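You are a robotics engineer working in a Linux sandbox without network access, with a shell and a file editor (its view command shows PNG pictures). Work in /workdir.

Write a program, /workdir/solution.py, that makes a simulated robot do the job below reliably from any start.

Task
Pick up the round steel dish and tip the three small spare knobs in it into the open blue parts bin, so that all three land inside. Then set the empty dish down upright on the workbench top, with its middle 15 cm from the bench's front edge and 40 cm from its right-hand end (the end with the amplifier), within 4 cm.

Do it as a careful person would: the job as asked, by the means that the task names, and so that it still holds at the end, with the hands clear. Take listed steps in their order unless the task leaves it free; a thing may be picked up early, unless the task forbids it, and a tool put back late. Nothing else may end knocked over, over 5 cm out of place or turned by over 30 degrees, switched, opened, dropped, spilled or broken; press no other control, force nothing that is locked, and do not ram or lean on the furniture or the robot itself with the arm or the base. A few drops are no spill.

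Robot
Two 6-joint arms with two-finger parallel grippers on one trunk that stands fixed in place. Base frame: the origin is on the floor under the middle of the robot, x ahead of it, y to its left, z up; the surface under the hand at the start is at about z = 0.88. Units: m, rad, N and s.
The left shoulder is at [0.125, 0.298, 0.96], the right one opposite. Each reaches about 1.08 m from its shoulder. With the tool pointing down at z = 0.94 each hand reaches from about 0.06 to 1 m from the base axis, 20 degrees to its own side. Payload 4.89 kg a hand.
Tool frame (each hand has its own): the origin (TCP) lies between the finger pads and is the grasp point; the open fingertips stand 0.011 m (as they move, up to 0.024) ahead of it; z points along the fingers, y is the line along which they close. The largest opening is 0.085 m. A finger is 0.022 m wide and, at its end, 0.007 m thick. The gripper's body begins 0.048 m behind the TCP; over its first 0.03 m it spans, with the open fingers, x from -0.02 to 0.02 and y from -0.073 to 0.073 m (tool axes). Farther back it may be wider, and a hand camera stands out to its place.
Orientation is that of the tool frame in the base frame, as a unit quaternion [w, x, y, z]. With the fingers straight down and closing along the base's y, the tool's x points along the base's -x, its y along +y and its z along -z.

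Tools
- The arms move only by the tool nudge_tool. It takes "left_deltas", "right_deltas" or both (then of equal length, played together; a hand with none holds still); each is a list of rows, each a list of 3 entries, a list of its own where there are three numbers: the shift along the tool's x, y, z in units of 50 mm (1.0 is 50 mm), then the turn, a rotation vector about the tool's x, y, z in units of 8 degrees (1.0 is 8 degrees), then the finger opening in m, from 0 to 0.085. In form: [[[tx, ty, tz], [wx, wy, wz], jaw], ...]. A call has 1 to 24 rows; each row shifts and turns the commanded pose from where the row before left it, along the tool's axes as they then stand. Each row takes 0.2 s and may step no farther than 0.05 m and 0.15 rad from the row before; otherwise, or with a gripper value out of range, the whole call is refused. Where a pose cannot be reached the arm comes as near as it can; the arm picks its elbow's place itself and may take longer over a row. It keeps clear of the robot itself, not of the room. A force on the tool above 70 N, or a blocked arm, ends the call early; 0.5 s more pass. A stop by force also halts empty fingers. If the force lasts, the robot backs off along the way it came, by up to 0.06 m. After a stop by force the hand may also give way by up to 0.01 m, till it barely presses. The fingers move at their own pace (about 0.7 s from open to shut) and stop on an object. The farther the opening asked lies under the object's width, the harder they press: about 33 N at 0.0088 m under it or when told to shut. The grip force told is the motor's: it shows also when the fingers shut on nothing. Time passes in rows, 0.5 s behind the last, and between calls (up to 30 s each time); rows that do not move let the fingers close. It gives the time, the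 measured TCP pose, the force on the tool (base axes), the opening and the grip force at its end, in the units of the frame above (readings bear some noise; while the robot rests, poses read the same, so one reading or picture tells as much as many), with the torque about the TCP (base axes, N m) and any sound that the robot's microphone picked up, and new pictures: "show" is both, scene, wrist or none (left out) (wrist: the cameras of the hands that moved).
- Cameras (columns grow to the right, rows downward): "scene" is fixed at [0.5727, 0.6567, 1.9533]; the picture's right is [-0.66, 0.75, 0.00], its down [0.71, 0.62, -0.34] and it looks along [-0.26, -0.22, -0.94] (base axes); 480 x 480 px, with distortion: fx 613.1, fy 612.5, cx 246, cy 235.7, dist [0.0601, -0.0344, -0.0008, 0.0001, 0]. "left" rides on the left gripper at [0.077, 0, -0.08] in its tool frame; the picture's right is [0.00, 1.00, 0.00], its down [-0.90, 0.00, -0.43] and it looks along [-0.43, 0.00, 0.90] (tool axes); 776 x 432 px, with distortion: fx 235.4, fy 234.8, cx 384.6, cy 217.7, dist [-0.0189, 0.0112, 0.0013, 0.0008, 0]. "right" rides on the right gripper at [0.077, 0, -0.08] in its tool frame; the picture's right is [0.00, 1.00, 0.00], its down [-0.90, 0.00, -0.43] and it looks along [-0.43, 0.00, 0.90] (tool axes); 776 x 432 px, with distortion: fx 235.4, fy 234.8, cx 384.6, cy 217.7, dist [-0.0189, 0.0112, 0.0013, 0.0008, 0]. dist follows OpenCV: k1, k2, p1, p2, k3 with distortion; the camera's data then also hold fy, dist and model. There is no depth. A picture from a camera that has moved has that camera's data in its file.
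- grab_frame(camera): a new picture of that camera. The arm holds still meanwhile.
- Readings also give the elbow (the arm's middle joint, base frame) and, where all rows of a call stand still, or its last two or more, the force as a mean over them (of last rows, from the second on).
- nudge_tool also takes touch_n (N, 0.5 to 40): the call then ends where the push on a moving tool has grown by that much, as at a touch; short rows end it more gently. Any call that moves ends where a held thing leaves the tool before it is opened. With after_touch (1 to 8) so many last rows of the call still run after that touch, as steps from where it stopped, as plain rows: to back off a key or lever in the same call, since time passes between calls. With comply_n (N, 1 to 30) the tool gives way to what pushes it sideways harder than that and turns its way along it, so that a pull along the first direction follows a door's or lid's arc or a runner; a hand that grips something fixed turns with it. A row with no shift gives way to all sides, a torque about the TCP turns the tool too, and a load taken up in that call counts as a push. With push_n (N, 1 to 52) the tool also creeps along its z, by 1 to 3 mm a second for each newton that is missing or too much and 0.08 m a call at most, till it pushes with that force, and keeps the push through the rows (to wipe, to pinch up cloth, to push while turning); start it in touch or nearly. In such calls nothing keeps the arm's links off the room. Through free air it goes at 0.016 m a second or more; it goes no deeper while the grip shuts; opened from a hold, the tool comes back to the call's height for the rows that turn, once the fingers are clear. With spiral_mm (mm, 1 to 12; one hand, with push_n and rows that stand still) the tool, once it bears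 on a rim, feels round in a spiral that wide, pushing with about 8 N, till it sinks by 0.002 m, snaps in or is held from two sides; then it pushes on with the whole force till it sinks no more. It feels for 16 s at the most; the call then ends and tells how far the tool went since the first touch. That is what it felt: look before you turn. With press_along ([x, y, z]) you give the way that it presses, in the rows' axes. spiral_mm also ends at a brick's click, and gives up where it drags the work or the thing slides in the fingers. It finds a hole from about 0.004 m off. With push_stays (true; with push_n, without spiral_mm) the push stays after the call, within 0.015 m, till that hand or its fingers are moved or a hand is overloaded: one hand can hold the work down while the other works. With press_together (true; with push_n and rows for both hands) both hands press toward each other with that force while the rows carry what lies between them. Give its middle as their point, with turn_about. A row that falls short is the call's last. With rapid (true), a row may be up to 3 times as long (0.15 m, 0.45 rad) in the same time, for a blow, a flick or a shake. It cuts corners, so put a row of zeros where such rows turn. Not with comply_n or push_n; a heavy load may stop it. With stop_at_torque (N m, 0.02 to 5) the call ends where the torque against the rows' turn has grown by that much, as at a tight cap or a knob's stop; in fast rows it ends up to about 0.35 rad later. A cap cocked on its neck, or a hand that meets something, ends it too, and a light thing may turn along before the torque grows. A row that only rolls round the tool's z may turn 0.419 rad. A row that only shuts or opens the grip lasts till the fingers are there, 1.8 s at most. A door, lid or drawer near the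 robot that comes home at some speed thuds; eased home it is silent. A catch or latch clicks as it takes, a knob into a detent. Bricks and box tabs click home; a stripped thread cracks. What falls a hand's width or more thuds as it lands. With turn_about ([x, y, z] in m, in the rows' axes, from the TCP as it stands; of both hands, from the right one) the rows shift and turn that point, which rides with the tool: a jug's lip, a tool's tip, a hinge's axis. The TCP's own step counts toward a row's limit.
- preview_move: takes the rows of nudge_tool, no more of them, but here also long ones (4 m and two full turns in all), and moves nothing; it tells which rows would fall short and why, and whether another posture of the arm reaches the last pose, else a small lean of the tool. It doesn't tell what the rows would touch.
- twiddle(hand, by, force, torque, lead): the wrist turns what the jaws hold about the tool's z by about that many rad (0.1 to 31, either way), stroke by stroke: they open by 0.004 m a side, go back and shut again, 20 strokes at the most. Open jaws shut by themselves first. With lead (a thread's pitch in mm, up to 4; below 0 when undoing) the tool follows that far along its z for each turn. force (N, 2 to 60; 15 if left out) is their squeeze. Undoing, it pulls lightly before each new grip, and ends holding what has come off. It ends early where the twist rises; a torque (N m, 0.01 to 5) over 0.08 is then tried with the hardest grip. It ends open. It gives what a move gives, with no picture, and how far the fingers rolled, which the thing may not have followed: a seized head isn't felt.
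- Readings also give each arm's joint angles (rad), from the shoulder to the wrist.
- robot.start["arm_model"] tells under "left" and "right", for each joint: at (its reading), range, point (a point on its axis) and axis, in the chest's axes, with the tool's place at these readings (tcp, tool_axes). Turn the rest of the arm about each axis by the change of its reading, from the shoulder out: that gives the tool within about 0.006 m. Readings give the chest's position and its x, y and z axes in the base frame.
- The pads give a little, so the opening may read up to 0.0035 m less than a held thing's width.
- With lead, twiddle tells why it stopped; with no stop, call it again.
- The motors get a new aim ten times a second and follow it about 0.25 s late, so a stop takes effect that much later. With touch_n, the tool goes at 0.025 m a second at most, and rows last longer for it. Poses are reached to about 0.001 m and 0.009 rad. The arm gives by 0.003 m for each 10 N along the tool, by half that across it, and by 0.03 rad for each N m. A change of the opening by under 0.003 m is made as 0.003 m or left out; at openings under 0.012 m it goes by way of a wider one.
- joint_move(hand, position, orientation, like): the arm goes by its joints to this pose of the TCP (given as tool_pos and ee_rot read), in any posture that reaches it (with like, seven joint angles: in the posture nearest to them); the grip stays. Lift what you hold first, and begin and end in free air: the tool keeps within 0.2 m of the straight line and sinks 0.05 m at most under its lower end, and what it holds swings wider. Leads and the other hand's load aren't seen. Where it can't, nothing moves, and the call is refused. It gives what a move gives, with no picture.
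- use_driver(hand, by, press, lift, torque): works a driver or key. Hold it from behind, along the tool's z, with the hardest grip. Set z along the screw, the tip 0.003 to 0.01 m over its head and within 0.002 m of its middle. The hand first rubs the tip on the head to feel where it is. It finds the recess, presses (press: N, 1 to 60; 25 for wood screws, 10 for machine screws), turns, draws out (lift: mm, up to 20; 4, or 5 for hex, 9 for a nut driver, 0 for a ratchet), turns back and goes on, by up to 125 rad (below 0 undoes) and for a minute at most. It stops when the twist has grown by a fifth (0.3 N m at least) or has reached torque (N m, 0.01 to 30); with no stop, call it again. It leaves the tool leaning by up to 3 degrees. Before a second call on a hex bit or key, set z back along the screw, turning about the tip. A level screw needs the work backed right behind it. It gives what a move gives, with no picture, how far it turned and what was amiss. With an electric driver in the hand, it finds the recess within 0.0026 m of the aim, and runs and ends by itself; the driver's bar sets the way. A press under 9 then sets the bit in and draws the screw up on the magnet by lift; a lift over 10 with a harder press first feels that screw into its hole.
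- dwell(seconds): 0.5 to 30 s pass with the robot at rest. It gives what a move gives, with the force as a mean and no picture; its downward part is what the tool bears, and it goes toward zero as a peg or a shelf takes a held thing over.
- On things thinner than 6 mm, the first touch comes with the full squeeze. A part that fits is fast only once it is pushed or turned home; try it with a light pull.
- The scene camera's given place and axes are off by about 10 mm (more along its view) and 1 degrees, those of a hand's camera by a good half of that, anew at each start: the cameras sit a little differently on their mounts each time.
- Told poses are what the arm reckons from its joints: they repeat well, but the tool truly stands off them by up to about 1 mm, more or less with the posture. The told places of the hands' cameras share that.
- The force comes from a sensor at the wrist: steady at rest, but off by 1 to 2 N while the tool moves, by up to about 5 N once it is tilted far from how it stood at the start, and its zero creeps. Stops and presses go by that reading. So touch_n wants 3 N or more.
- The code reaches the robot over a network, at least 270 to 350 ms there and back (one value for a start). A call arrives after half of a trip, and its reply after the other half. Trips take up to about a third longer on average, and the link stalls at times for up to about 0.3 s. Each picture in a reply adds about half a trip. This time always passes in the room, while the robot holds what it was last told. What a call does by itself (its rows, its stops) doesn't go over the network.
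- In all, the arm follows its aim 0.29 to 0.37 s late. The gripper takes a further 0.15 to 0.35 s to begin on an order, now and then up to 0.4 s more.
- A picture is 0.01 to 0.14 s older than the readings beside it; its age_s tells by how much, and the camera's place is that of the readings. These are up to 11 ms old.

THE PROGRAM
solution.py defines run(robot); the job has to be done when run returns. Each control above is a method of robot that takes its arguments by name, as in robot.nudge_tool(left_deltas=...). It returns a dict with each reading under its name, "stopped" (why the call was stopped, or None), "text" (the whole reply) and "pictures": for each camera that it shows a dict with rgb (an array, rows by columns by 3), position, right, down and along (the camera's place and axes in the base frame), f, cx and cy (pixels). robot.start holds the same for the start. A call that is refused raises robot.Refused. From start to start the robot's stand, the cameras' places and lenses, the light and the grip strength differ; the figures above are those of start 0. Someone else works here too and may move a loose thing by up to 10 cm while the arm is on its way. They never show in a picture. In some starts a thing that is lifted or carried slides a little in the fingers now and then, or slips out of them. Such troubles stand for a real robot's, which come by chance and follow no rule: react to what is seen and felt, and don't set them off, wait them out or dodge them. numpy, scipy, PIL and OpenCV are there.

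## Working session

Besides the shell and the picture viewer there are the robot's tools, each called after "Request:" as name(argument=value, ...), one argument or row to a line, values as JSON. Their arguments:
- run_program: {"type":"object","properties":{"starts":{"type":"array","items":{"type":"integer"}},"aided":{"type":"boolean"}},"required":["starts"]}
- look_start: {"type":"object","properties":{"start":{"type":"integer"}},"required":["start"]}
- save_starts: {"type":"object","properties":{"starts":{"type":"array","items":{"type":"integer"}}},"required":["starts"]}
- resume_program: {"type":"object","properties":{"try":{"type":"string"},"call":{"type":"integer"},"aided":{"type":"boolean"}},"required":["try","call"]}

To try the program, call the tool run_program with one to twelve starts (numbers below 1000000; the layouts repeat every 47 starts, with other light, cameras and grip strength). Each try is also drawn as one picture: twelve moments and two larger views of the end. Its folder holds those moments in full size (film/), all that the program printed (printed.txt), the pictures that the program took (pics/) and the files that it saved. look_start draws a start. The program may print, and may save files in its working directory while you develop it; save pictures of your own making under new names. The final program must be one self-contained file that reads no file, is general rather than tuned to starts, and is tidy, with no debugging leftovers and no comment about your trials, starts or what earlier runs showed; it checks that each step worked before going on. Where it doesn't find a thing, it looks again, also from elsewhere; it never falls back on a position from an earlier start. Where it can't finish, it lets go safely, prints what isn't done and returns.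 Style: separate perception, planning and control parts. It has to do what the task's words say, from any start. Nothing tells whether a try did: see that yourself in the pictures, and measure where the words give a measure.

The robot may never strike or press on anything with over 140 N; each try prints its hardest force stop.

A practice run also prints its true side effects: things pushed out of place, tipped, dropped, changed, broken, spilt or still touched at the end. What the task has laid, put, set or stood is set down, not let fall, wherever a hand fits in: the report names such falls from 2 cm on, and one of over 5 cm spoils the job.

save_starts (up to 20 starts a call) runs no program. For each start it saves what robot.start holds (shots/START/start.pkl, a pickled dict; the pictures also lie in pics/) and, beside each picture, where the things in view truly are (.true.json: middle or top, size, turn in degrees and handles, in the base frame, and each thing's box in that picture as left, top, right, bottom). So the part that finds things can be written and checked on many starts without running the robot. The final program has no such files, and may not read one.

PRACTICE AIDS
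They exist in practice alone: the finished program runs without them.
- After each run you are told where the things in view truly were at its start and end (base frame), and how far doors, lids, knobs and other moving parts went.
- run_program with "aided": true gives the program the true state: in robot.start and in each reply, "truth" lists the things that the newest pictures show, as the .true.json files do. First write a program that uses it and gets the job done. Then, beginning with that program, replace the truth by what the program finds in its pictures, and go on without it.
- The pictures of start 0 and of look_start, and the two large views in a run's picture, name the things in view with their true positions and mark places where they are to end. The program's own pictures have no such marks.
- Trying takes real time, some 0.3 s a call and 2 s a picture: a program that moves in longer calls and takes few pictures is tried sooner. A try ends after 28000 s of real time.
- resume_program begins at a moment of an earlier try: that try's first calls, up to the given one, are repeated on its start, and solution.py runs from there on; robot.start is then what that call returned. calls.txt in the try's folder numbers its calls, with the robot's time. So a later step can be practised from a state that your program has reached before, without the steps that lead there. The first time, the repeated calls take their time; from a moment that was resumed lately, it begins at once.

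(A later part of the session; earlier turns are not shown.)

```bash
cd /workdir; cat src/p4_plan.py src/p5_control.py dev/aided_main.py
```

```text
def pinch(side):
    """The tool's pose in the dish's frame (origin in the rim's middle, x toward the fingers)."""
    z = -np.cos(DISH_FLARE) * UP - np.sin(DISH_FLARE) * heading(0.0)
    x = np.array([0.0, side, 0.0])
    return pose(np.column_stack([x, np.cross(z, x), z]), PINCH_RADIUS * heading(0.0) + PINCH_DEPTH * z)


def level(position, yaw):
    return pose(turn(np.multiply.outer(yaw, UP)), position)


def backed_off(tool, distance):
    return shifted(tool, -distance * tool[..., :3, 2])


def at_height(frame, z):
    return shifted(frame, (z - frame[..., 2, 3])[..., None] * UP)


class Planner:
    """Chooses the poses of one arm: within its reach and joint ranges, and clear of the room."""

    HAND_BALLS = np.array([[0, 0, -0.19, 0.045], [0, 0, -0.14, 0.048], [0, 0.03, -0.09, 0.04],
                           [0, -0.03, -0.09, 0.04], [0, 0.03, -0.05, 0.025], [0, -0.03, -0.05, 0.025],
                           [0.077, 0, -0.10, 0.032]])
    DISH_SKIN = np.vstack([ring(DISH_RADIUS, 0, 36), ring(0.069, -0.015, 32), ring(0.064, -0.031, 28),
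                           ring(0.045, -DISH_HEIGHT, 20), ring(0.02, -DISH_HEIGHT, 8)])
    TILTS = np.radians([0, 12, 24, 36, 48, 58, 67, 76, 85, 94, 103])
    LIP_ANGLES = np.radians([180, 150, -150, 120, -120, 90, -90])
    LEADS = np.array([0.0, 0.05, 0.10, 0.16, 0.22])
    MARGIN = 0.016
    TURN_COST = 0.5

    def __init__(self, model, bench):
        self.model, self.bench = model, bench

    def _arm_balls(self, tools, joints):
        """Middles and radii of balls that hold the forearm, the wrist and the hand."""
        elbow, end = joints["elbow"], joints["forearm_end"]
        links = [(0.6 * elbow + 0.4 * end, 0.055), (0.3 * elbow + 0.7 * end, 0.055), (end, 0.062),
                 (joints["knuckle"], 0.066), (joints["wrist"], 0.066)]
        middles = np.concatenate([np.stack([p for p, _ in links], axis=-2),
                                  place(tools, self.HAND_BALLS[:, :3])], axis=-2)
        return middles, np.r_[[r for _, r in links], self.HAND_BALLS[:, 3]]

    def _rise_over_bin(self, points, radii, parts_bin):
        """How far balls have to go up to clear the bin's walls by the margin."""
        x, y, z = np.moveaxis(place(np.linalg.inv(parts_bin.frame), points), -1, 0)
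        past_sides, past_ends = np.abs(y) - BIN_WIDTH / 2, np.abs(x) - BIN_LENGTH / 2
        walls = [(past_ends, np.maximum(past_sides, -past_sides - 0.006), BIN_HEIGHT),
                 (np.maximum(x - BIN_LENGTH / 2, BIN_LENGTH / 2 - 0.015 - x), past_sides, BIN_HEIGHT),
                 (np.abs(x + BIN_LENGTH / 2 - 0.003) - 0.003, past_sides, BIN_LOW_END),
                 (past_ends, past_sides, 2 * KNOB_RADIUS + 0.01)]
        reach, rise = radii + self.MARGIN, -np.inf
        for dx, dy, top in walls:
            gap = np.hypot(np.maximum(dx, 0), np.maximum(dy, 0))
            above = top + np.sqrt(np.maximum(reach ** 2 - gap ** 2, 0)) - z
            rise = np.maximum(rise, np.where(gap < reach, above, -np.inf))
        return rise.max(axis=-1)

    def _rise(self, tools, joints, parts_bin):
        """How far the arm has to go up to clear the bin, the bench and the clutter at its back."""
        middles, radii = self._arm_balls(tools, joints)
        depth = (middles - self.bench.corner) @ self.bench.inward + radii
        clutter = np.interp(depth, [-0.03, 0.0, 0.26, 0.30, 0.48, 0.56], [-0.06, 0.0, 0.0, 0.04, 0.12, 0.42])
        over_bench = (BENCH_Z + clutter + radii + self.MARGIN - middles[..., 2]).max(axis=-1)
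        return np.maximum(over_bench, self._rise_over_bin(middles, radii, parts_bin))

    def _self_gap(self, tools, joints):
        """Distance of the hand from the arm's own foot, upper arm and forearm."""
        hand = place(tools, self.HAND_BALLS[:, :3])
        side = self.model.offset * joints["normal"]
        base = np.broadcast_to(self.model.base, side.shape)
        gap = np.inf
        for a, b, radius in [(base - 0.2 * UP, base, 0.08), (base + side, joints["elbow"] + side, 0.07),
                             (joints["elbow"], joints["forearm_end"], 0.045)]:
            a, axis = a[..., None, :], (b - a)[..., None, :]
            s = np.clip(dot(hand - a, axis) / dot(axis, axis), 0, 1)[..., None]
            gap = np.minimum(gap, np.linalg.norm(hand - a - s * axis, axis=-1) - radius)
        return (gap - self.HAND_BALLS[:, 3]).min(axis=-1)

    def cost(self, paths, parts_bin, lenient=False):
        """Awkwardness of paths of tool poses (..., steps, 4, 4); infinite where one can't be run."""
        q, joints, spare = self.model.solve(paths)
        to_limit = np.minimum(q - self.model.range[:, 0], self.model.range[:, 1] - q)[..., [0, 1, 3, 4, 5]]
        from_axis = np.linalg.norm((joints["wrist"] - self.model.base)[..., :2], axis=-1)
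        slacks = [(spare, 0.003 if lenient else 0.008, 0.05), (np.abs(np.sin(q[..., 4])), 0.3, 0.7),
                  (to_limit.min(axis=-1), 0.06, 0.3), (from_axis, 0.2, 0.3),
                  (self.model.range[2, 1] - q[..., 2], 0.06, 0.3),
                  (self._self_gap(paths, joints), 0.015, 0.05),
                  (-self._rise(paths, joints, parts_bin), -0.008 if lenient else -0.002, 0.0)]
        total = np.where(np.abs(np.diff(q, axis=-2)).max(axis=(-2, -1), initial=0) < 1.0, 0.0, np.inf)
        for values, least, ample in slacks:
            lack = (ample - values.min(axis=-1)) / (ample - least)
            total = total + np.where(lack > 1, np.inf, np.maximum(lack, 0) ** 2)
        return total

    def _carried_clear(self, path, grip, parts_bin):
        """Whether the held dish stays clear of the bin and over the bench's clutter."""
        skin = place(path @ np.linalg.inv(grip), self.DISH_SKIN)
        return self._rise_over_bin(skin, 0.0, parts_bin).max() < 0.004

    def route(self, start, end, parts_bin, grip=None):
        """Waypoints of a way through free air from start to end, or None."""
        high = max(start[2, 3], end[2, 3], TRAVEL_Z if grip is None else CARRY_Z)
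        ways = []
        for first, last in [(start, end), (at_height(start, high), end),
                            (at_height(start, high), at_height(end, high))]:
            spin = rotvec_of(first[:3, :3].T @ last[:3, :3])
            halfway = pose(first[:3, :3] @ turn(spin / 2), (first[:3, 3] + last[:3, 3]) / 2)
            long_way = pose(turn(np.pi * UP) @ halfway[:3, :3], halfway[:3, 3])
            ways.append([first, last, end])
            ways.append([first, long_way, last, end])
        for way in ways[0::2] + ways[1::2]:
            path = through(start, way, step=0.02, angle=0.15)
            if (np.isfinite(self.cost(path, parts_bin, lenient=True))
                    and (grip is None or self._carried_clear(path, grip, parts_bin))):
                return [b for a, b in zip([start, *way], way) if not np.allclose(a, b)] or [end]
        return None

    def _pour_spots(self, parts_bin):
        """Places and directions of the lip from which knobs land inside, clear of what lies there."""
        x, y, bearing = (g.ravel() for g in np.meshgrid(
            np.arange(-0.08, 0.081, 0.01), np.arange(-0.03, 0.031, 0.015), np.radians(np.arange(0, 360, 15))))
        spots = parts_bin.frame @ level(np.c_[x, y, 0 * x], bearing)
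        landings = place(spots, np.array([[a, b, 0] for a in (0.004, 0.03) for b in (-0.027, 0, 0.027)]))
        inside = place(np.linalg.inv(parts_bin.frame), landings)
        room = np.minimum(BIN_LENGTH / 2 - 0.008 - np.abs(inside[..., 0] + 0.004),
                          BIN_WIDTH / 2 - 0.006 - np.abs(inside[..., 1])).min(axis=1)
        cost = np.maximum(0.032 - room, 0) * 60
        for thing in parts_bin.contents:
            apart = np.linalg.norm((landings - thing)[..., :2], axis=-1).min(axis=1)
            cost += np.maximum(0.04 - apart, 0) * 60
        keep = np.flatnonzero(room > 0.021)
        best = np.concatenate([group[np.argsort(cost[group])[:12]]
                               for group in (keep[bearing[keep] == b] for b in np.unique(bearing))])
        return spots[best], cost[best]

    def pours(self, grip, parts_bin, count=30):
        """The best ways to tip the dish over the bin: (cost, tool poses from level to emptied)."""
        def smoothed(rise):
            for _ in range(3):
                rise[..., 1:-1] = np.maximum(rise[..., 1:-1], (rise[..., :-2] + rise[..., 2:]) / 2 - 0.004)
            return rise

        spots, spot_cost = self._pour_spots(parts_bin)
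        tipping = pose(turn(np.outer(self.TILTS, [0, 1, 0])), np.zeros(3))
        dishes = spots[:, None] @ tipping @ pose(np.eye(3), -DISH_RADIUS * heading(0.0))
        # Where reach is short, the tilt begins on the way, nearer to the arm along the bench.
        nearer = self.bench.along * np.sign((self.model.base - parts_bin.frame[:3, 3]) @ self.bench.along)
        lead = np.outer(self.LEADS, np.interp(self.TILTS, [0, np.radians(58)], [1, 0]))
        dishes = shifted(dishes[:, None], lead[..., None] * nearer)
        rise = self._rise_over_bin(place(dishes, self.DISH_SKIN), 0.0, parts_bin)
        rise = np.maximum(rise, np.interp(self.TILTS, [0, np.radians(60)], [CARRY_Z - BENCH_Z, 0.05]))
        rise = smoothed(rise)[:, :, None]
        dishes = shifted(dishes[:, :, None], rise[..., None] * UP)
        tools = dishes @ level(np.zeros(3), -self.LIP_ANGLES)[:, None] @ grip
        extra = smoothed(np.maximum(self._rise(tools, self.model.solve(tools)[1], parts_bin), 0))
        tools = shifted(tools, extra[..., None] * UP)
        drop = (rise + extra)[..., (self.TILTS > np.radians(70)) & (self.TILTS < np.radians(98))].mean(axis=-1)
        off_bench = (dishes[..., :3, 3] - self.bench.corner) @ self.bench.inward < 0.05
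        cost = (self.cost(tools, parts_bin) + spot_cost[:, None, None] + 5 * self.LEADS[:, None] + 20 * drop
                + 0.3 * np.abs(np.sin(self.LIP_ANGLES)) + 3.0 * off_bench.any(axis=-1)
                + np.where(drop > 0.19, np.inf, 0)).ravel()
        tools = tools.reshape(len(cost), -1, 4, 4)
        found = []
        for i in np.argsort(cost)[:np.isfinite(cost).sum()]:
            if all(np.linalg.norm(tools[i, [0, -1], :3, :3] - t[[0, -1], :3, :3]) > 0.1 for _, t in found):
                found.append((cost[i], tools[i]))
                if len(found) == count:
                    break
        return found

    def pinches(self, dish, knobs, parts_bin):
        """The ways to take the dish by its wall, best first: (cost, side, tool pose)."""
        frames = level(dish, np.radians(np.arange(0, 360, 10)))
        crowding = np.zeros(len(frames))
        for knob in knobs:
            radial, aside, _ = place(np.linalg.inv(frames), knob[None])[:, 0].T
            gap = np.hypot(np.maximum(0.042 - radial, 0), np.maximum(np.abs(aside) - 0.011, 0)) - KNOB_RADIUS
            crowding += np.where(gap < -0.003, 5.0, np.maximum(0.008 - gap, 0) * 60)
        found = []
        for side in (1, -1):
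            tools = frames @ pinch(side)
            paths = np.stack([backed_off(tools, STANDOFF), backed_off(tools, STANDOFF / 2), tools,
                              shifted(tools, 0.07 * UP), at_height(tools, np.array(CARRY_Z))], axis=1)
            costs = self.cost(paths, parts_bin) + crowding
            found += [(cost, side, tool) for cost, tool in zip(costs, tools) if np.isfinite(cost)]
        return sorted(found, key=lambda option: option[0])

    def pour_from(self, start, grip, parts_bin, pours):
        """Ways from a pose with the dish held through a pour, best first: (cost, approach, pour)."""
        ranked = sorted((cost + self.TURN_COST * angle_between(start, tools[0]), i)
                        for i, (cost, tools) in enumerate(pours))
        for cost, i in ranked:
            approach = self.route(start, pours[i][1][0], parts_bin, grip)
            if approach is not None:
                yield cost + 2.0 * (len(approach) > 2), approach, pours[i][1]

    def placings(self, start, grip, spot, parts_bin):
        """Ways to stand the held dish on a spot, best first: (approach, tool pose when it stands)."""
        tools = level(np.array([*spot[:2], RIM_Z]), np.radians(np.arange(0, 360, 10))) @ grip
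        paths = np.stack([shifted(tools, HOVER * UP), tools, backed_off(tools, STANDOFF)], axis=1)
        costs = self.cost(paths, parts_bin) + [self.TURN_COST * angle_between(start, t) for t in tools]
        for i in np.argsort(costs)[:np.isfinite(costs).sum()]:
            approach = self.route(start, paths[i, 0], parts_bin, grip)
            if approach is not None:
                yield approach, tools[i]


class Trouble(Exception):
    """A step did not work."""


class Dropped(Trouble):
    """The dish has left the fingers."""


class Hand:
    """Moves one arm along paths of tool poses and checks that it got there."""

    ROWS = 24
    EMPTY_OPENING = 0.0013

    def __init__(self, robot, name):
        self.robot, self.name = robot, name
        self.reading = robot.start
        self.jaw = min(self.read("opening"), 0.085)
        self.holding = False

    def read(self, what):
        return self.reading[f"{self.name}_{what}"]

    @property
    def tool(self):
        w, x, y, z = self.read("ee_rot")
        return pose(Rotation.from_quat([x, y, z, w]).as_matrix(), self.read("tool_pos"))

    def _rows(self, path):
        rows = []
        for a, b in zip([self.tool, *path], path):
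            step = np.linalg.inv(a) @ b
            rows.append([(step[:3, 3] / 0.05).tolist(), (rotvec_of(step[:3, :3]) / np.radians(8)).tolist(),
                         float(self.jaw)])
        return {f"{self.name}_deltas": rows}

    def can_reach(self, waypoints):
        reply = self.robot.preview_move(**self._rows(waypoints))
        return "fall short" not in reply["text"]

    def _send(self, path, **options):
        self.reading = self.robot.nudge_tool(**self._rows(path), **options)
        LOG(self)
        if self.holding and ("left the tool" in (self.reading["stopped"] or "")
                             or self.read("opening") < self.EMPTY_OPENING):
            self.holding = False
            raise Dropped("the dish slipped out of the fingers")

    def follow(self, path):
        """Runs through free air along closely spaced poses."""
        for part in np.array_split(path, -(-len(path) // self.ROWS)):
            self._send(part)
            miss = np.linalg.norm(self.tool[:3, 3] - part[-1, :3, 3])
            if self.reading["stopped"] or miss > 0.008 or angle_between(self.tool, part[-1]) > 0.04:
                raise Trouble(f"the {self.name} arm stopped short: {self.reading['stopped'] or 'no reach'}")

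    def go(self, *waypoints, step=0.04, angle=0.11):
        self.follow(through(self.tool, waypoints, step=step, angle=angle, eased=self.holding))

    def feel(self, end, force, step=0.005):
        """Goes slowly toward a pose; tells whether it touched something on the way."""
        path = between(self.tool, end, step=step)
        for part in np.array_split(path, -(-len(path) // self.ROWS)):
            self._send(part, touch_n=force)
            if self.reading["stopped"]:
                return True
        return False

    def set_jaw(self, opening):
        self.jaw, self.holding = opening, False
        self._send([self.tool])

    def look(self):
        return self.robot.grab_frame(camera=self.name)["pictures"][self.name]
from types import SimpleNamespace as NS
np.set_printoptions(precision=3,suppress=True,linewidth=200)
TR={}
def note(r):
    for t in r.get('truth',[]): TR[t['name']]=t
def LOG(h):
    note(h.reading); d=TR['steel parts dish']; T=h.tool
    rel=np.linalg.inv(T)@np.r_[d['centre'],1]
    print('t %.1f'%h.reading['time_s'],h.name,T[:3,3],'open',h.read('opening'),h.read('grip_force'),'dish',d['centre'],d['tilt'],'rel',(rel[:3]*1000).round(0) if h.holding else '',h.reading['stopped'] or '',[l for l in h.reading['text'].split('\n') if 'sound' in l or 'heard' in l] or '')
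def world():
    w=TR['workbench top']; u=-heading(np.radians(w['yaw'])); v=np.cross(u,UP)
    bench=NS(corner=np.array(w['top'])-0.72*u-0.435*v,along=u,inward=v)
    b=TR['knob bin']; F=level(np.array([*b['centre'][:2],0.88]),np.radians(b['yaw']+90))
    return bench,NS(frame=F,contents=place(F,np.array([[-0.03,0,0],[0.05,0,0]]))),np.array([*TR['steel parts dish']['centre'][:2],RIM_Z]),[np.array(TR[k+' spare knob']['centre']) for k in ('white','black','cream')]
import pickle
N=[0]
def snap(robot,cam,tag,hand=None):
    r=robot.grab_frame(camera=cam); note(r); r['tool']=None if hand is None else hand.tool; r['TR']=dict(TR); pickle.dump(r,open(f'{N[0]:02d}_{tag}.pkl','wb')); N[0]+=1
def knobs(): print('   knobs',[(k,TR[k+' spare knob']['centre'],TR[k+' spare knob']['tilt'],TR[k+' spare knob']['yaw']) for k in ('white','black','cream','brown','gold') if k+' spare knob' in TR],TR['knob bin']['centre'],TR['knob bin']['yaw'])
def run(robot):
    note(robot.start); bench,pb,dish,kn=world()
    idle=Hand(robot,'right'); idle.go(pose(np.diag([-1.,1,-1]),[0.40,-0.45,1.30])); snap(robot,'right','park')
    hand=Hand(robot,'left'); P=Planner(ArmModel(robot.start,'left'),bench)
    goal=bench.corner+0.40*bench.along+0.15*bench.inward
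    emptied=False
    for attempt in range(4):
      try:
        for look in range(3):
            bench,pb,dish,kn=world()
            if emptied: kn=[]
            pours={s:P.pours(pinch(s),pb) for s in (1,-1)}
            best=None
            opts=[]
            for c,side,tool in P.pinches(dish,kn,pb):
                lift=at_height(tool,np.array(CARRY_Z))
                if pours[side]: opts.append((c+min(pc+0.5*angle_between(lift,t[0]) for pc,t in pours[side])+0.1*angle_between(hand.tool,tool),side,tool,lift))
            for c,side,tool,lift in sorted(opts,key=lambda o:o[0]):
                way=P.route(hand.tool,backed_off(tool,STANDOFF),pb)
                plan=next(P.pour_from(lift,pinch(side),pb,pours[side]),None)
                if way is not None and plan is not None and hand.can_reach([*way,tool,lift,*plan[1],*plan[2]]): break
                print('rejected',c,way is None,plan is None)
            print('plan',c,side,len(way),plan[0])
            hand.jaw=0.03; hand.go(*way); snap(robot,'left','pre',hand)
            if np.linalg.norm(world()[2]-dish)<0.004: break
            print('MOVED dish',world()[2]-dish)
        G=pinch(side)
        hand.go(tool,step=0.02); hand.set_jaw(0); hand.holding=True; snap(robot,'left','shut',hand)
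        hand.go(lift,step=0.03); snap(robot,'left','lift',hand)
        if not emptied:
            pb2=world()[1]
            if np.abs(pb2.frame-pb.frame).max()>0.004: print('MOVED bin',pb2.frame[:3,3]-pb.frame[:3,3]); pb=pb2; plan=next(P.pour_from(hand.tool,G,pb,P.pours(G,pb)))
            _,appr,pour=plan
            hand.go(*appr,step=0.03); snap(robot,'left','stage',hand)
            hand.follow(through(hand.tool,pour[1:6],step=0.02,angle=0.11)); snap(robot,'left','brink',hand)
            hand.follow(through(hand.tool,pour[6:],step=0.01,angle=0.04)); snap(robot,'left','tipped',hand); emptied=True; knobs()
            hand.follow(through(hand.tool,pour[-2::-1],step=0.025,angle=0.11)); snap(robot,'left','back',hand); knobs()
        appr,down=next(P.placings(hand.tool,G,goal,pb))
        hand.go(*appr,step=0.035); snap(robot,'left','hover',hand)
        print('touch',hand.feel(shifted(down,-0.006*UP),4))
        hand.set_jaw(0.03); hand.go(backed_off(hand.tool,STANDOFF)); snap(robot,'left','end',hand); snap(robot,'scene','end'); knobs()
        print('goal miss',np.array(TR['steel parts dish']['centre'])-goal); return
      except Dropped as e:
        print('DROPPED'); robot.dwell(seconds=1); snap(robot,'left','drop',hand); snap(robot,'scene','drop'); knobs(); print(TR['steel parts dish'])
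        if TR['steel parts dish']['tilt']>10 or TR['steel parts dish']['centre'][2]>0.905: return
        hand.set_jaw(0.03); hand.go(shifted(hand.tool,0.05*UP))
```

```bash
cd /workdir; cat dev/cam.py dev/pk.py dev/mont.py dev/t3.py; ls runs runs/007_start0 runs/007_start4 shots/0 shots/0/pics; cat shots/0/pics/*left*.true.json | head -60
```

```text
import numpy as np, cv2
class Cam:
    def __init__(s,p):
        s.rgb=p['rgb']; s.pos=np.array(p['position'],float); s.R=np.array([p['right'],p['down'],p['along']],float)
        s.K=np.array([[p['f'],0,p['cx']],[0,p.get('fy',p['f']),p['cy']],[0,0,1.]]); s.D=np.array(p.get('dist',np.zeros(5)),float)
    def proj(s,P):
        P=np.asarray(P,float); c=(P.reshape(-1,3)-s.pos)@s.R.T
        return cv2.projectPoints(c,np.zeros(3),np.zeros(3),s.K,s.D)[0].reshape(P.shape[:-1]+(2,))
import pickle, sys, numpy as np, cv2, glob
out=sys.argv[1]; cols=int(sys.argv[2]); ims=[]
for f in sys.argv[3:]:
    if f.endswith('.png'): im=cv2.imread(f)
    else:
        d=pickle.load(open(f,'rb')); im=list(d['pictures'].values())[0]['rgb'][:,:,::-1].copy()
    c=np.zeros((432,776,3),np.uint8); 
    if im.shape[0]!=432: im=cv2.resize(im,(432,432))
    c[:,:im.shape[1]]=im
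    cv2.putText(c,f.split('/')[-1],(5,25),0,0.7,(0,255,0),2); ims.append(c)
while len(ims)%cols: ims.append(np.zeros_like(ims[0]))
cv2.imwrite(out,np.vstack([np.hstack(ims[i:i+cols]) for i in range(0,len(ims),cols)]))
import pickle, sys, numpy as np, cv2
cam=sys.argv[1]; out=sys.argv[2]; cols=int(sys.argv[3]); ids=[int(a) for a in sys.argv[4:]]
ims=[]
for s in ids:
    d=pickle.load(open(f'shots/{s}/start.pkl','rb'))
    im=d['pictures'][cam]['rgb'][:,:,::-1].copy()
    cv2.putText(im,str(s),(5,25),0,0.9,(0,255,0),2)
    ims.append(im)
while len(ims)%cols: ims.append(np.zeros_like(ims[0]))
cv2.imwrite(out,np.vstack([np.hstack(ims[i:i+cols]) for i in range(0,len(ims),cols)]))
import pickle,re,time,json
from types import SimpleNamespace as NS
for f in ('p1_geometry','p3_kin','p4_plan'): exec(open(f'src/{f}.py').read())
np.set_printoptions(precision=3,suppress=True,linewidth=200)
def world(s,dbin=(0,0)):
    T={}
    for c in ('scene','left','right'):
        for t in json.load(open(f'shots/{s}/pics/000_{c}.true.json'))['things']: T[t['name']]=t
    w=T['workbench top']; u=-heading(np.radians(w['yaw'])); v=np.cross(u,UP)
    bench=NS(corner=np.array(w['top'])-0.72*u-0.435*v,along=u,inward=v)
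    b=T['knob bin']; F=level(np.array([*b['centre'][:2],0.88])+dbin[0]*u+dbin[1]*v,np.radians(b['yaw']+90))
    return bench,NS(frame=F,contents=place(F,np.array([[-0.03,0,0],[0.05,0,0]]))),np.array([*T['steel parts dish']['centre'][:2],RIM_Z])
if __name__=='__main__':
  for s,db in ((0,(0,0)),(3,(0,0)),(4,(0,0)),(2,(0,0)),(1,(0,0)),(1,(0.1,0)),(1,(0.07,0.07)),(1,(0,0.1))):
    d=pickle.load(open(f'shots/{s}/start.pkl','rb')); bench,pb,dish=world(s,db)
    for h in ('left','right'):
      P=Planner(ArmModel(d,h),bench)
      for side in (1,-1):
        t=time.time(); G=pinch(side); r=P.pours(G,pb)
        print(s,db,h,side,len(r),'%.1fs'%(time.time()-t))
        for c,tools in r[:2]:
            D=np.linalg.inv(pb.frame)@tools@np.linalg.inv(G); n=D[-1,:3,2]; 
            lipdir=-unit(UP-n*n[2]); lip=D[-1,:3,3]+0.074*lipdir
            print('      cost %.2f'%c,'lip',lip,'psi %.0f'%np.degrees(np.arctan2(n[1],n[0])),'phi %.0f'%np.degrees(np.arctan2(lipdir@D[-1,:3,1],lipdir@D[-1,:3,0])),'spare',P.model.solve(tools)[2][[0,2,4,6,-1]])
runs:
003_start0
004_start0
004_start3
004_start5
005_start0
005_start3
006_start3
006_start5
006_start8
007_start0
007_start1
007_start2
007_start4

runs/007_start0:
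00_park.pkl
01_pre.pkl
02_shut.pkl
03_lift.pkl
04_stage.pkl
05_brink.pkl
06_tipped.pkl
07_back.pkl
08_hover.pkl
09_end.pkl
10_end.pkl
calls.txt
film
film.png
pics
printed.txt
solution.py

runs/007_start4:
00_park.pkl
01_pre.pkl
02_shut.pkl
03_lift.pkl
04_stage.pkl
05_brink.pkl
06_tipped.pkl
07_back.pkl
08_drop.pkl
09_drop.pkl
10_pre.pkl
11_shut.pkl
12_lift.pkl
13_hover.pkl
14_end.pkl
15_end.pkl
calls.txt
film
film.png
pics
printed.txt
solution.py

shots/0:
pics
start.pkl

shots/0/pics:
000_left.json
000_left.png
000_left.true.json
000_right.json
000_right.png
000_right.true.json
000_scene.json
000_scene.png
000_scene.true.json
{"time_s": 0.0, "things": [{"name": "steel parts dish", "centre": [0.44, 0.45, 0.901], "size": [0.15, 0.146, 0.042], "yaw": -90.0, "tilt": 0, "foot_top_z": [0.88, 0.922], "box": [360, 153, 433, 223]}, {"name": "knob bin", "centre": [0.45, 0.7, 0.942], "size": [0.15, 0.235, 0.125], "yaw": 0.0, "tilt": 0, "foot_top_z": [0.88, 1.005], "handles": [[0.45, 0.585, 0.945]], "box": [453, 155, 624, 248]}, {"name": "white spare knob", "centre": [0.44, 0.475, 0.901], "size": [0.025, 0.025, 0.014], "yaw": -90.0, "tilt": 0, "foot_top_z": [0.894, 0.908], "box": [402, 181, 414, 192]}, {"name": "black spare knob", "centre": [0.46, 0.43, 0.901], "size": [0.025, 0.025, 0.014], "yaw": -90.0, "tilt": 0, "foot_top_z": [0.894, 0.908], "box": [381, 189, 393, 201]}, {"name": "cream spare knob", "centre": [0.42, 0.43, 0.901], "size": [0.025, 0.025, 0.014], "yaw": -90.0, "tilt": 0, "foot_top_z": [0.894, 0.908], "box": [381, 171, 393, 183]}, {"name": "workbench top", "top": [0.735, 0.56, 0.88], "size": [1.44, 0.87], "yaw": -90.0}]}
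```

View /workdir/dev/m_left.png

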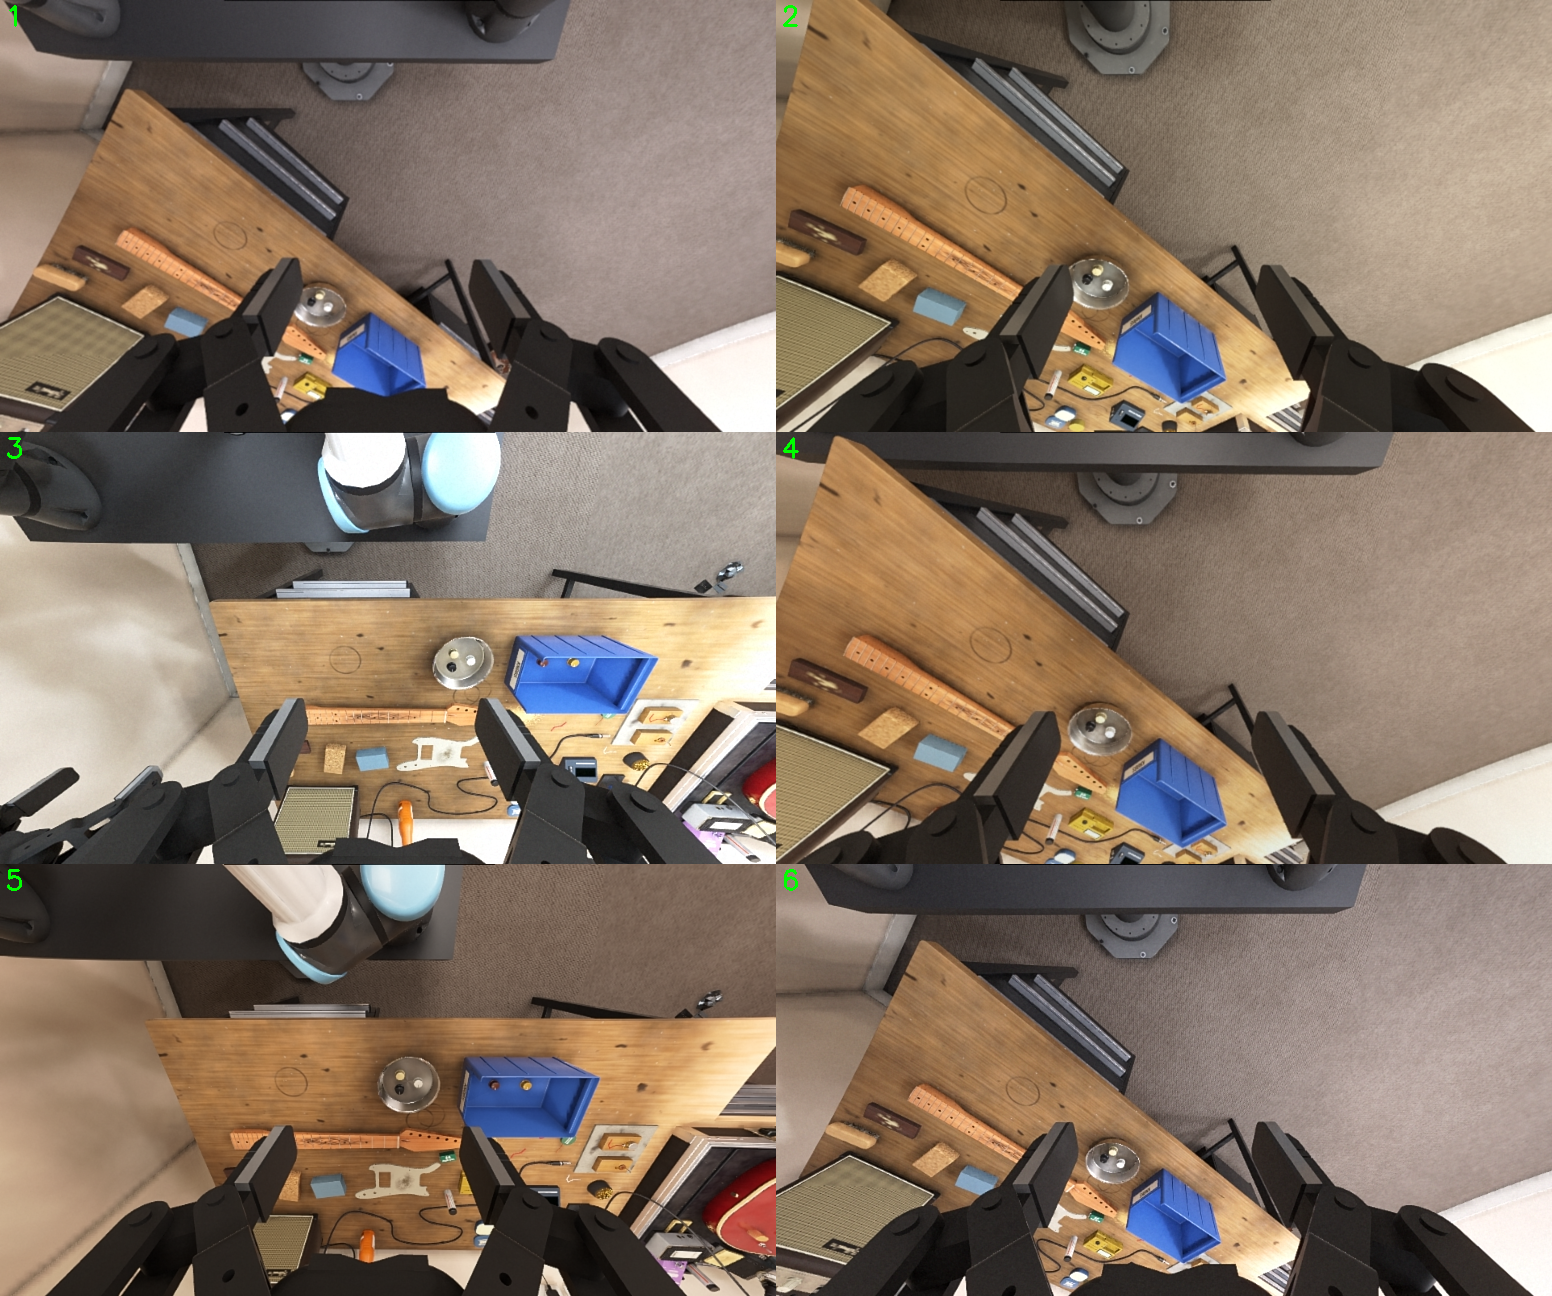

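View /workdir/dev/m_right.png

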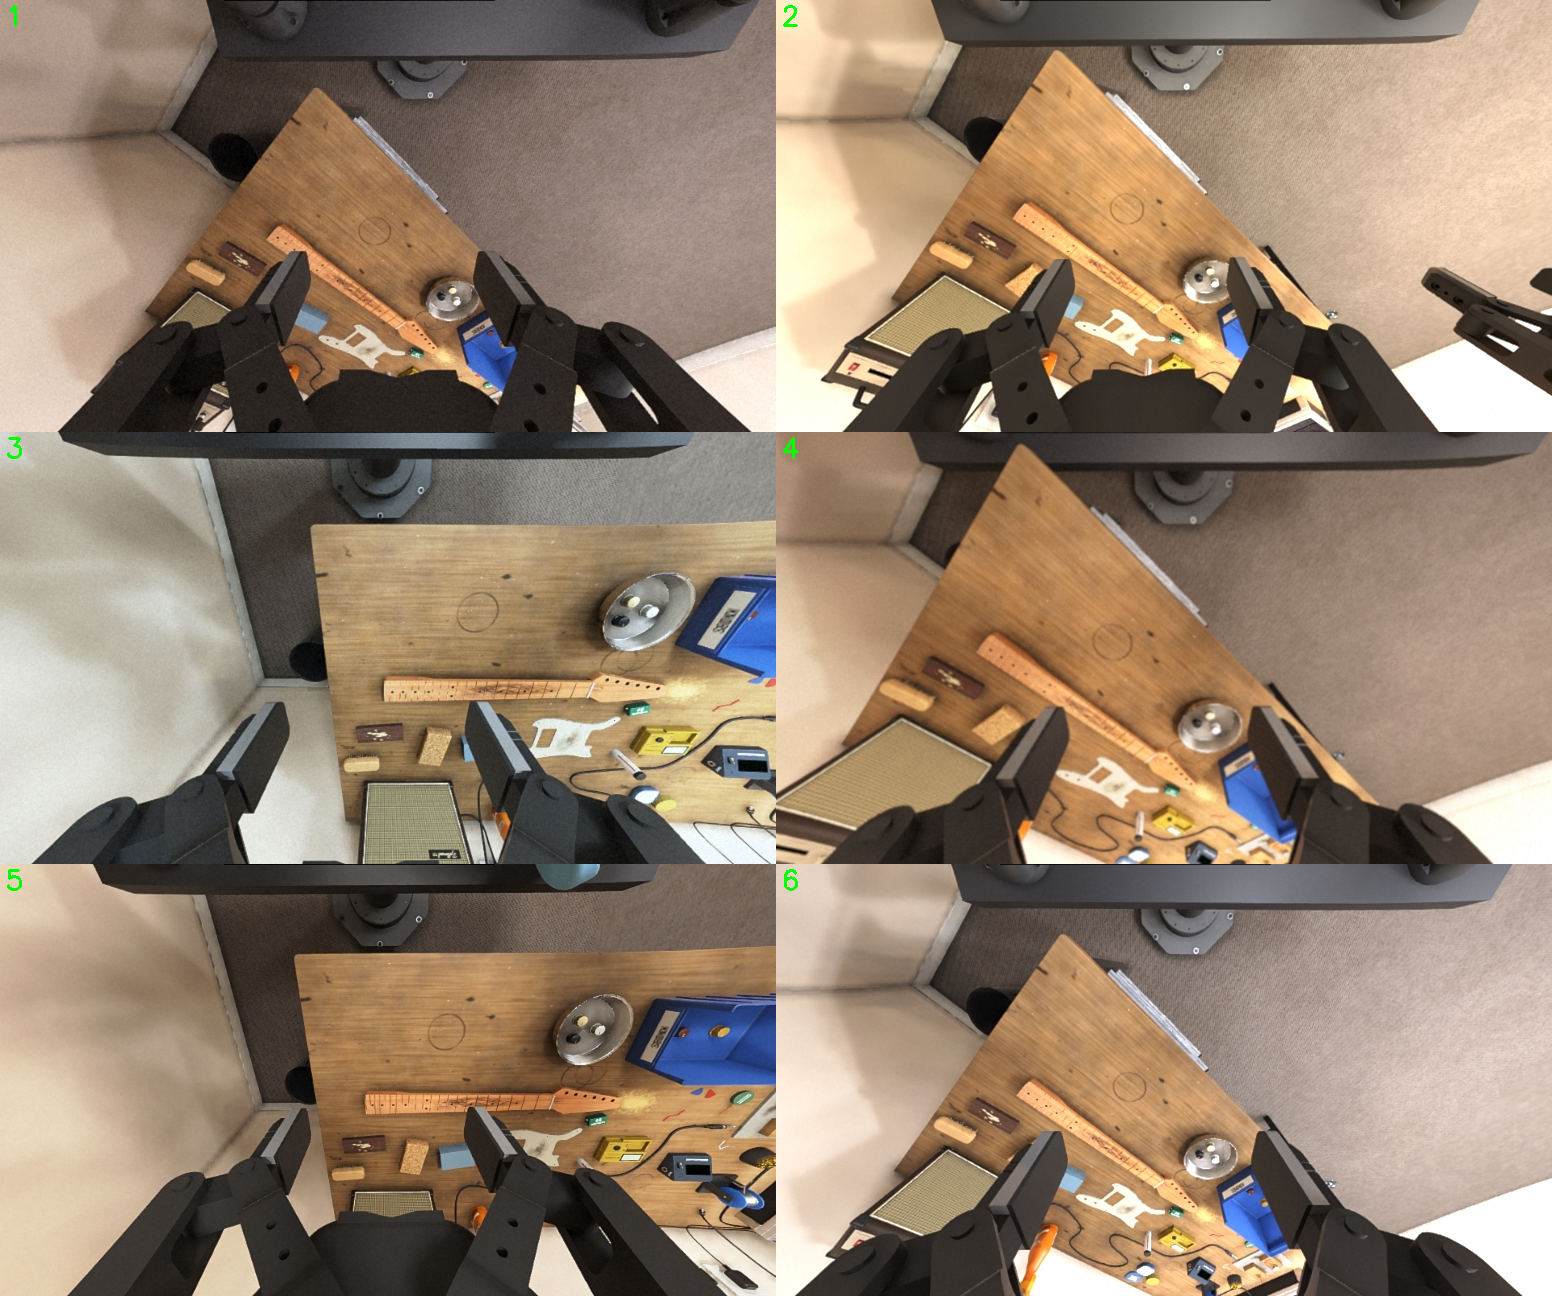

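```bash
cd /workdir; python dev/pk.py dev/a.png 2 runs/007_start0/0{0,1,2,3,4,6,7,9}*.pkl; python dev/pk.py dev/b.png 2 runs/007_start4/0{0,1,3,4,6,7,8}*.pkl runs/007_start4/14_end.pkl
```

```text
(no output)
```

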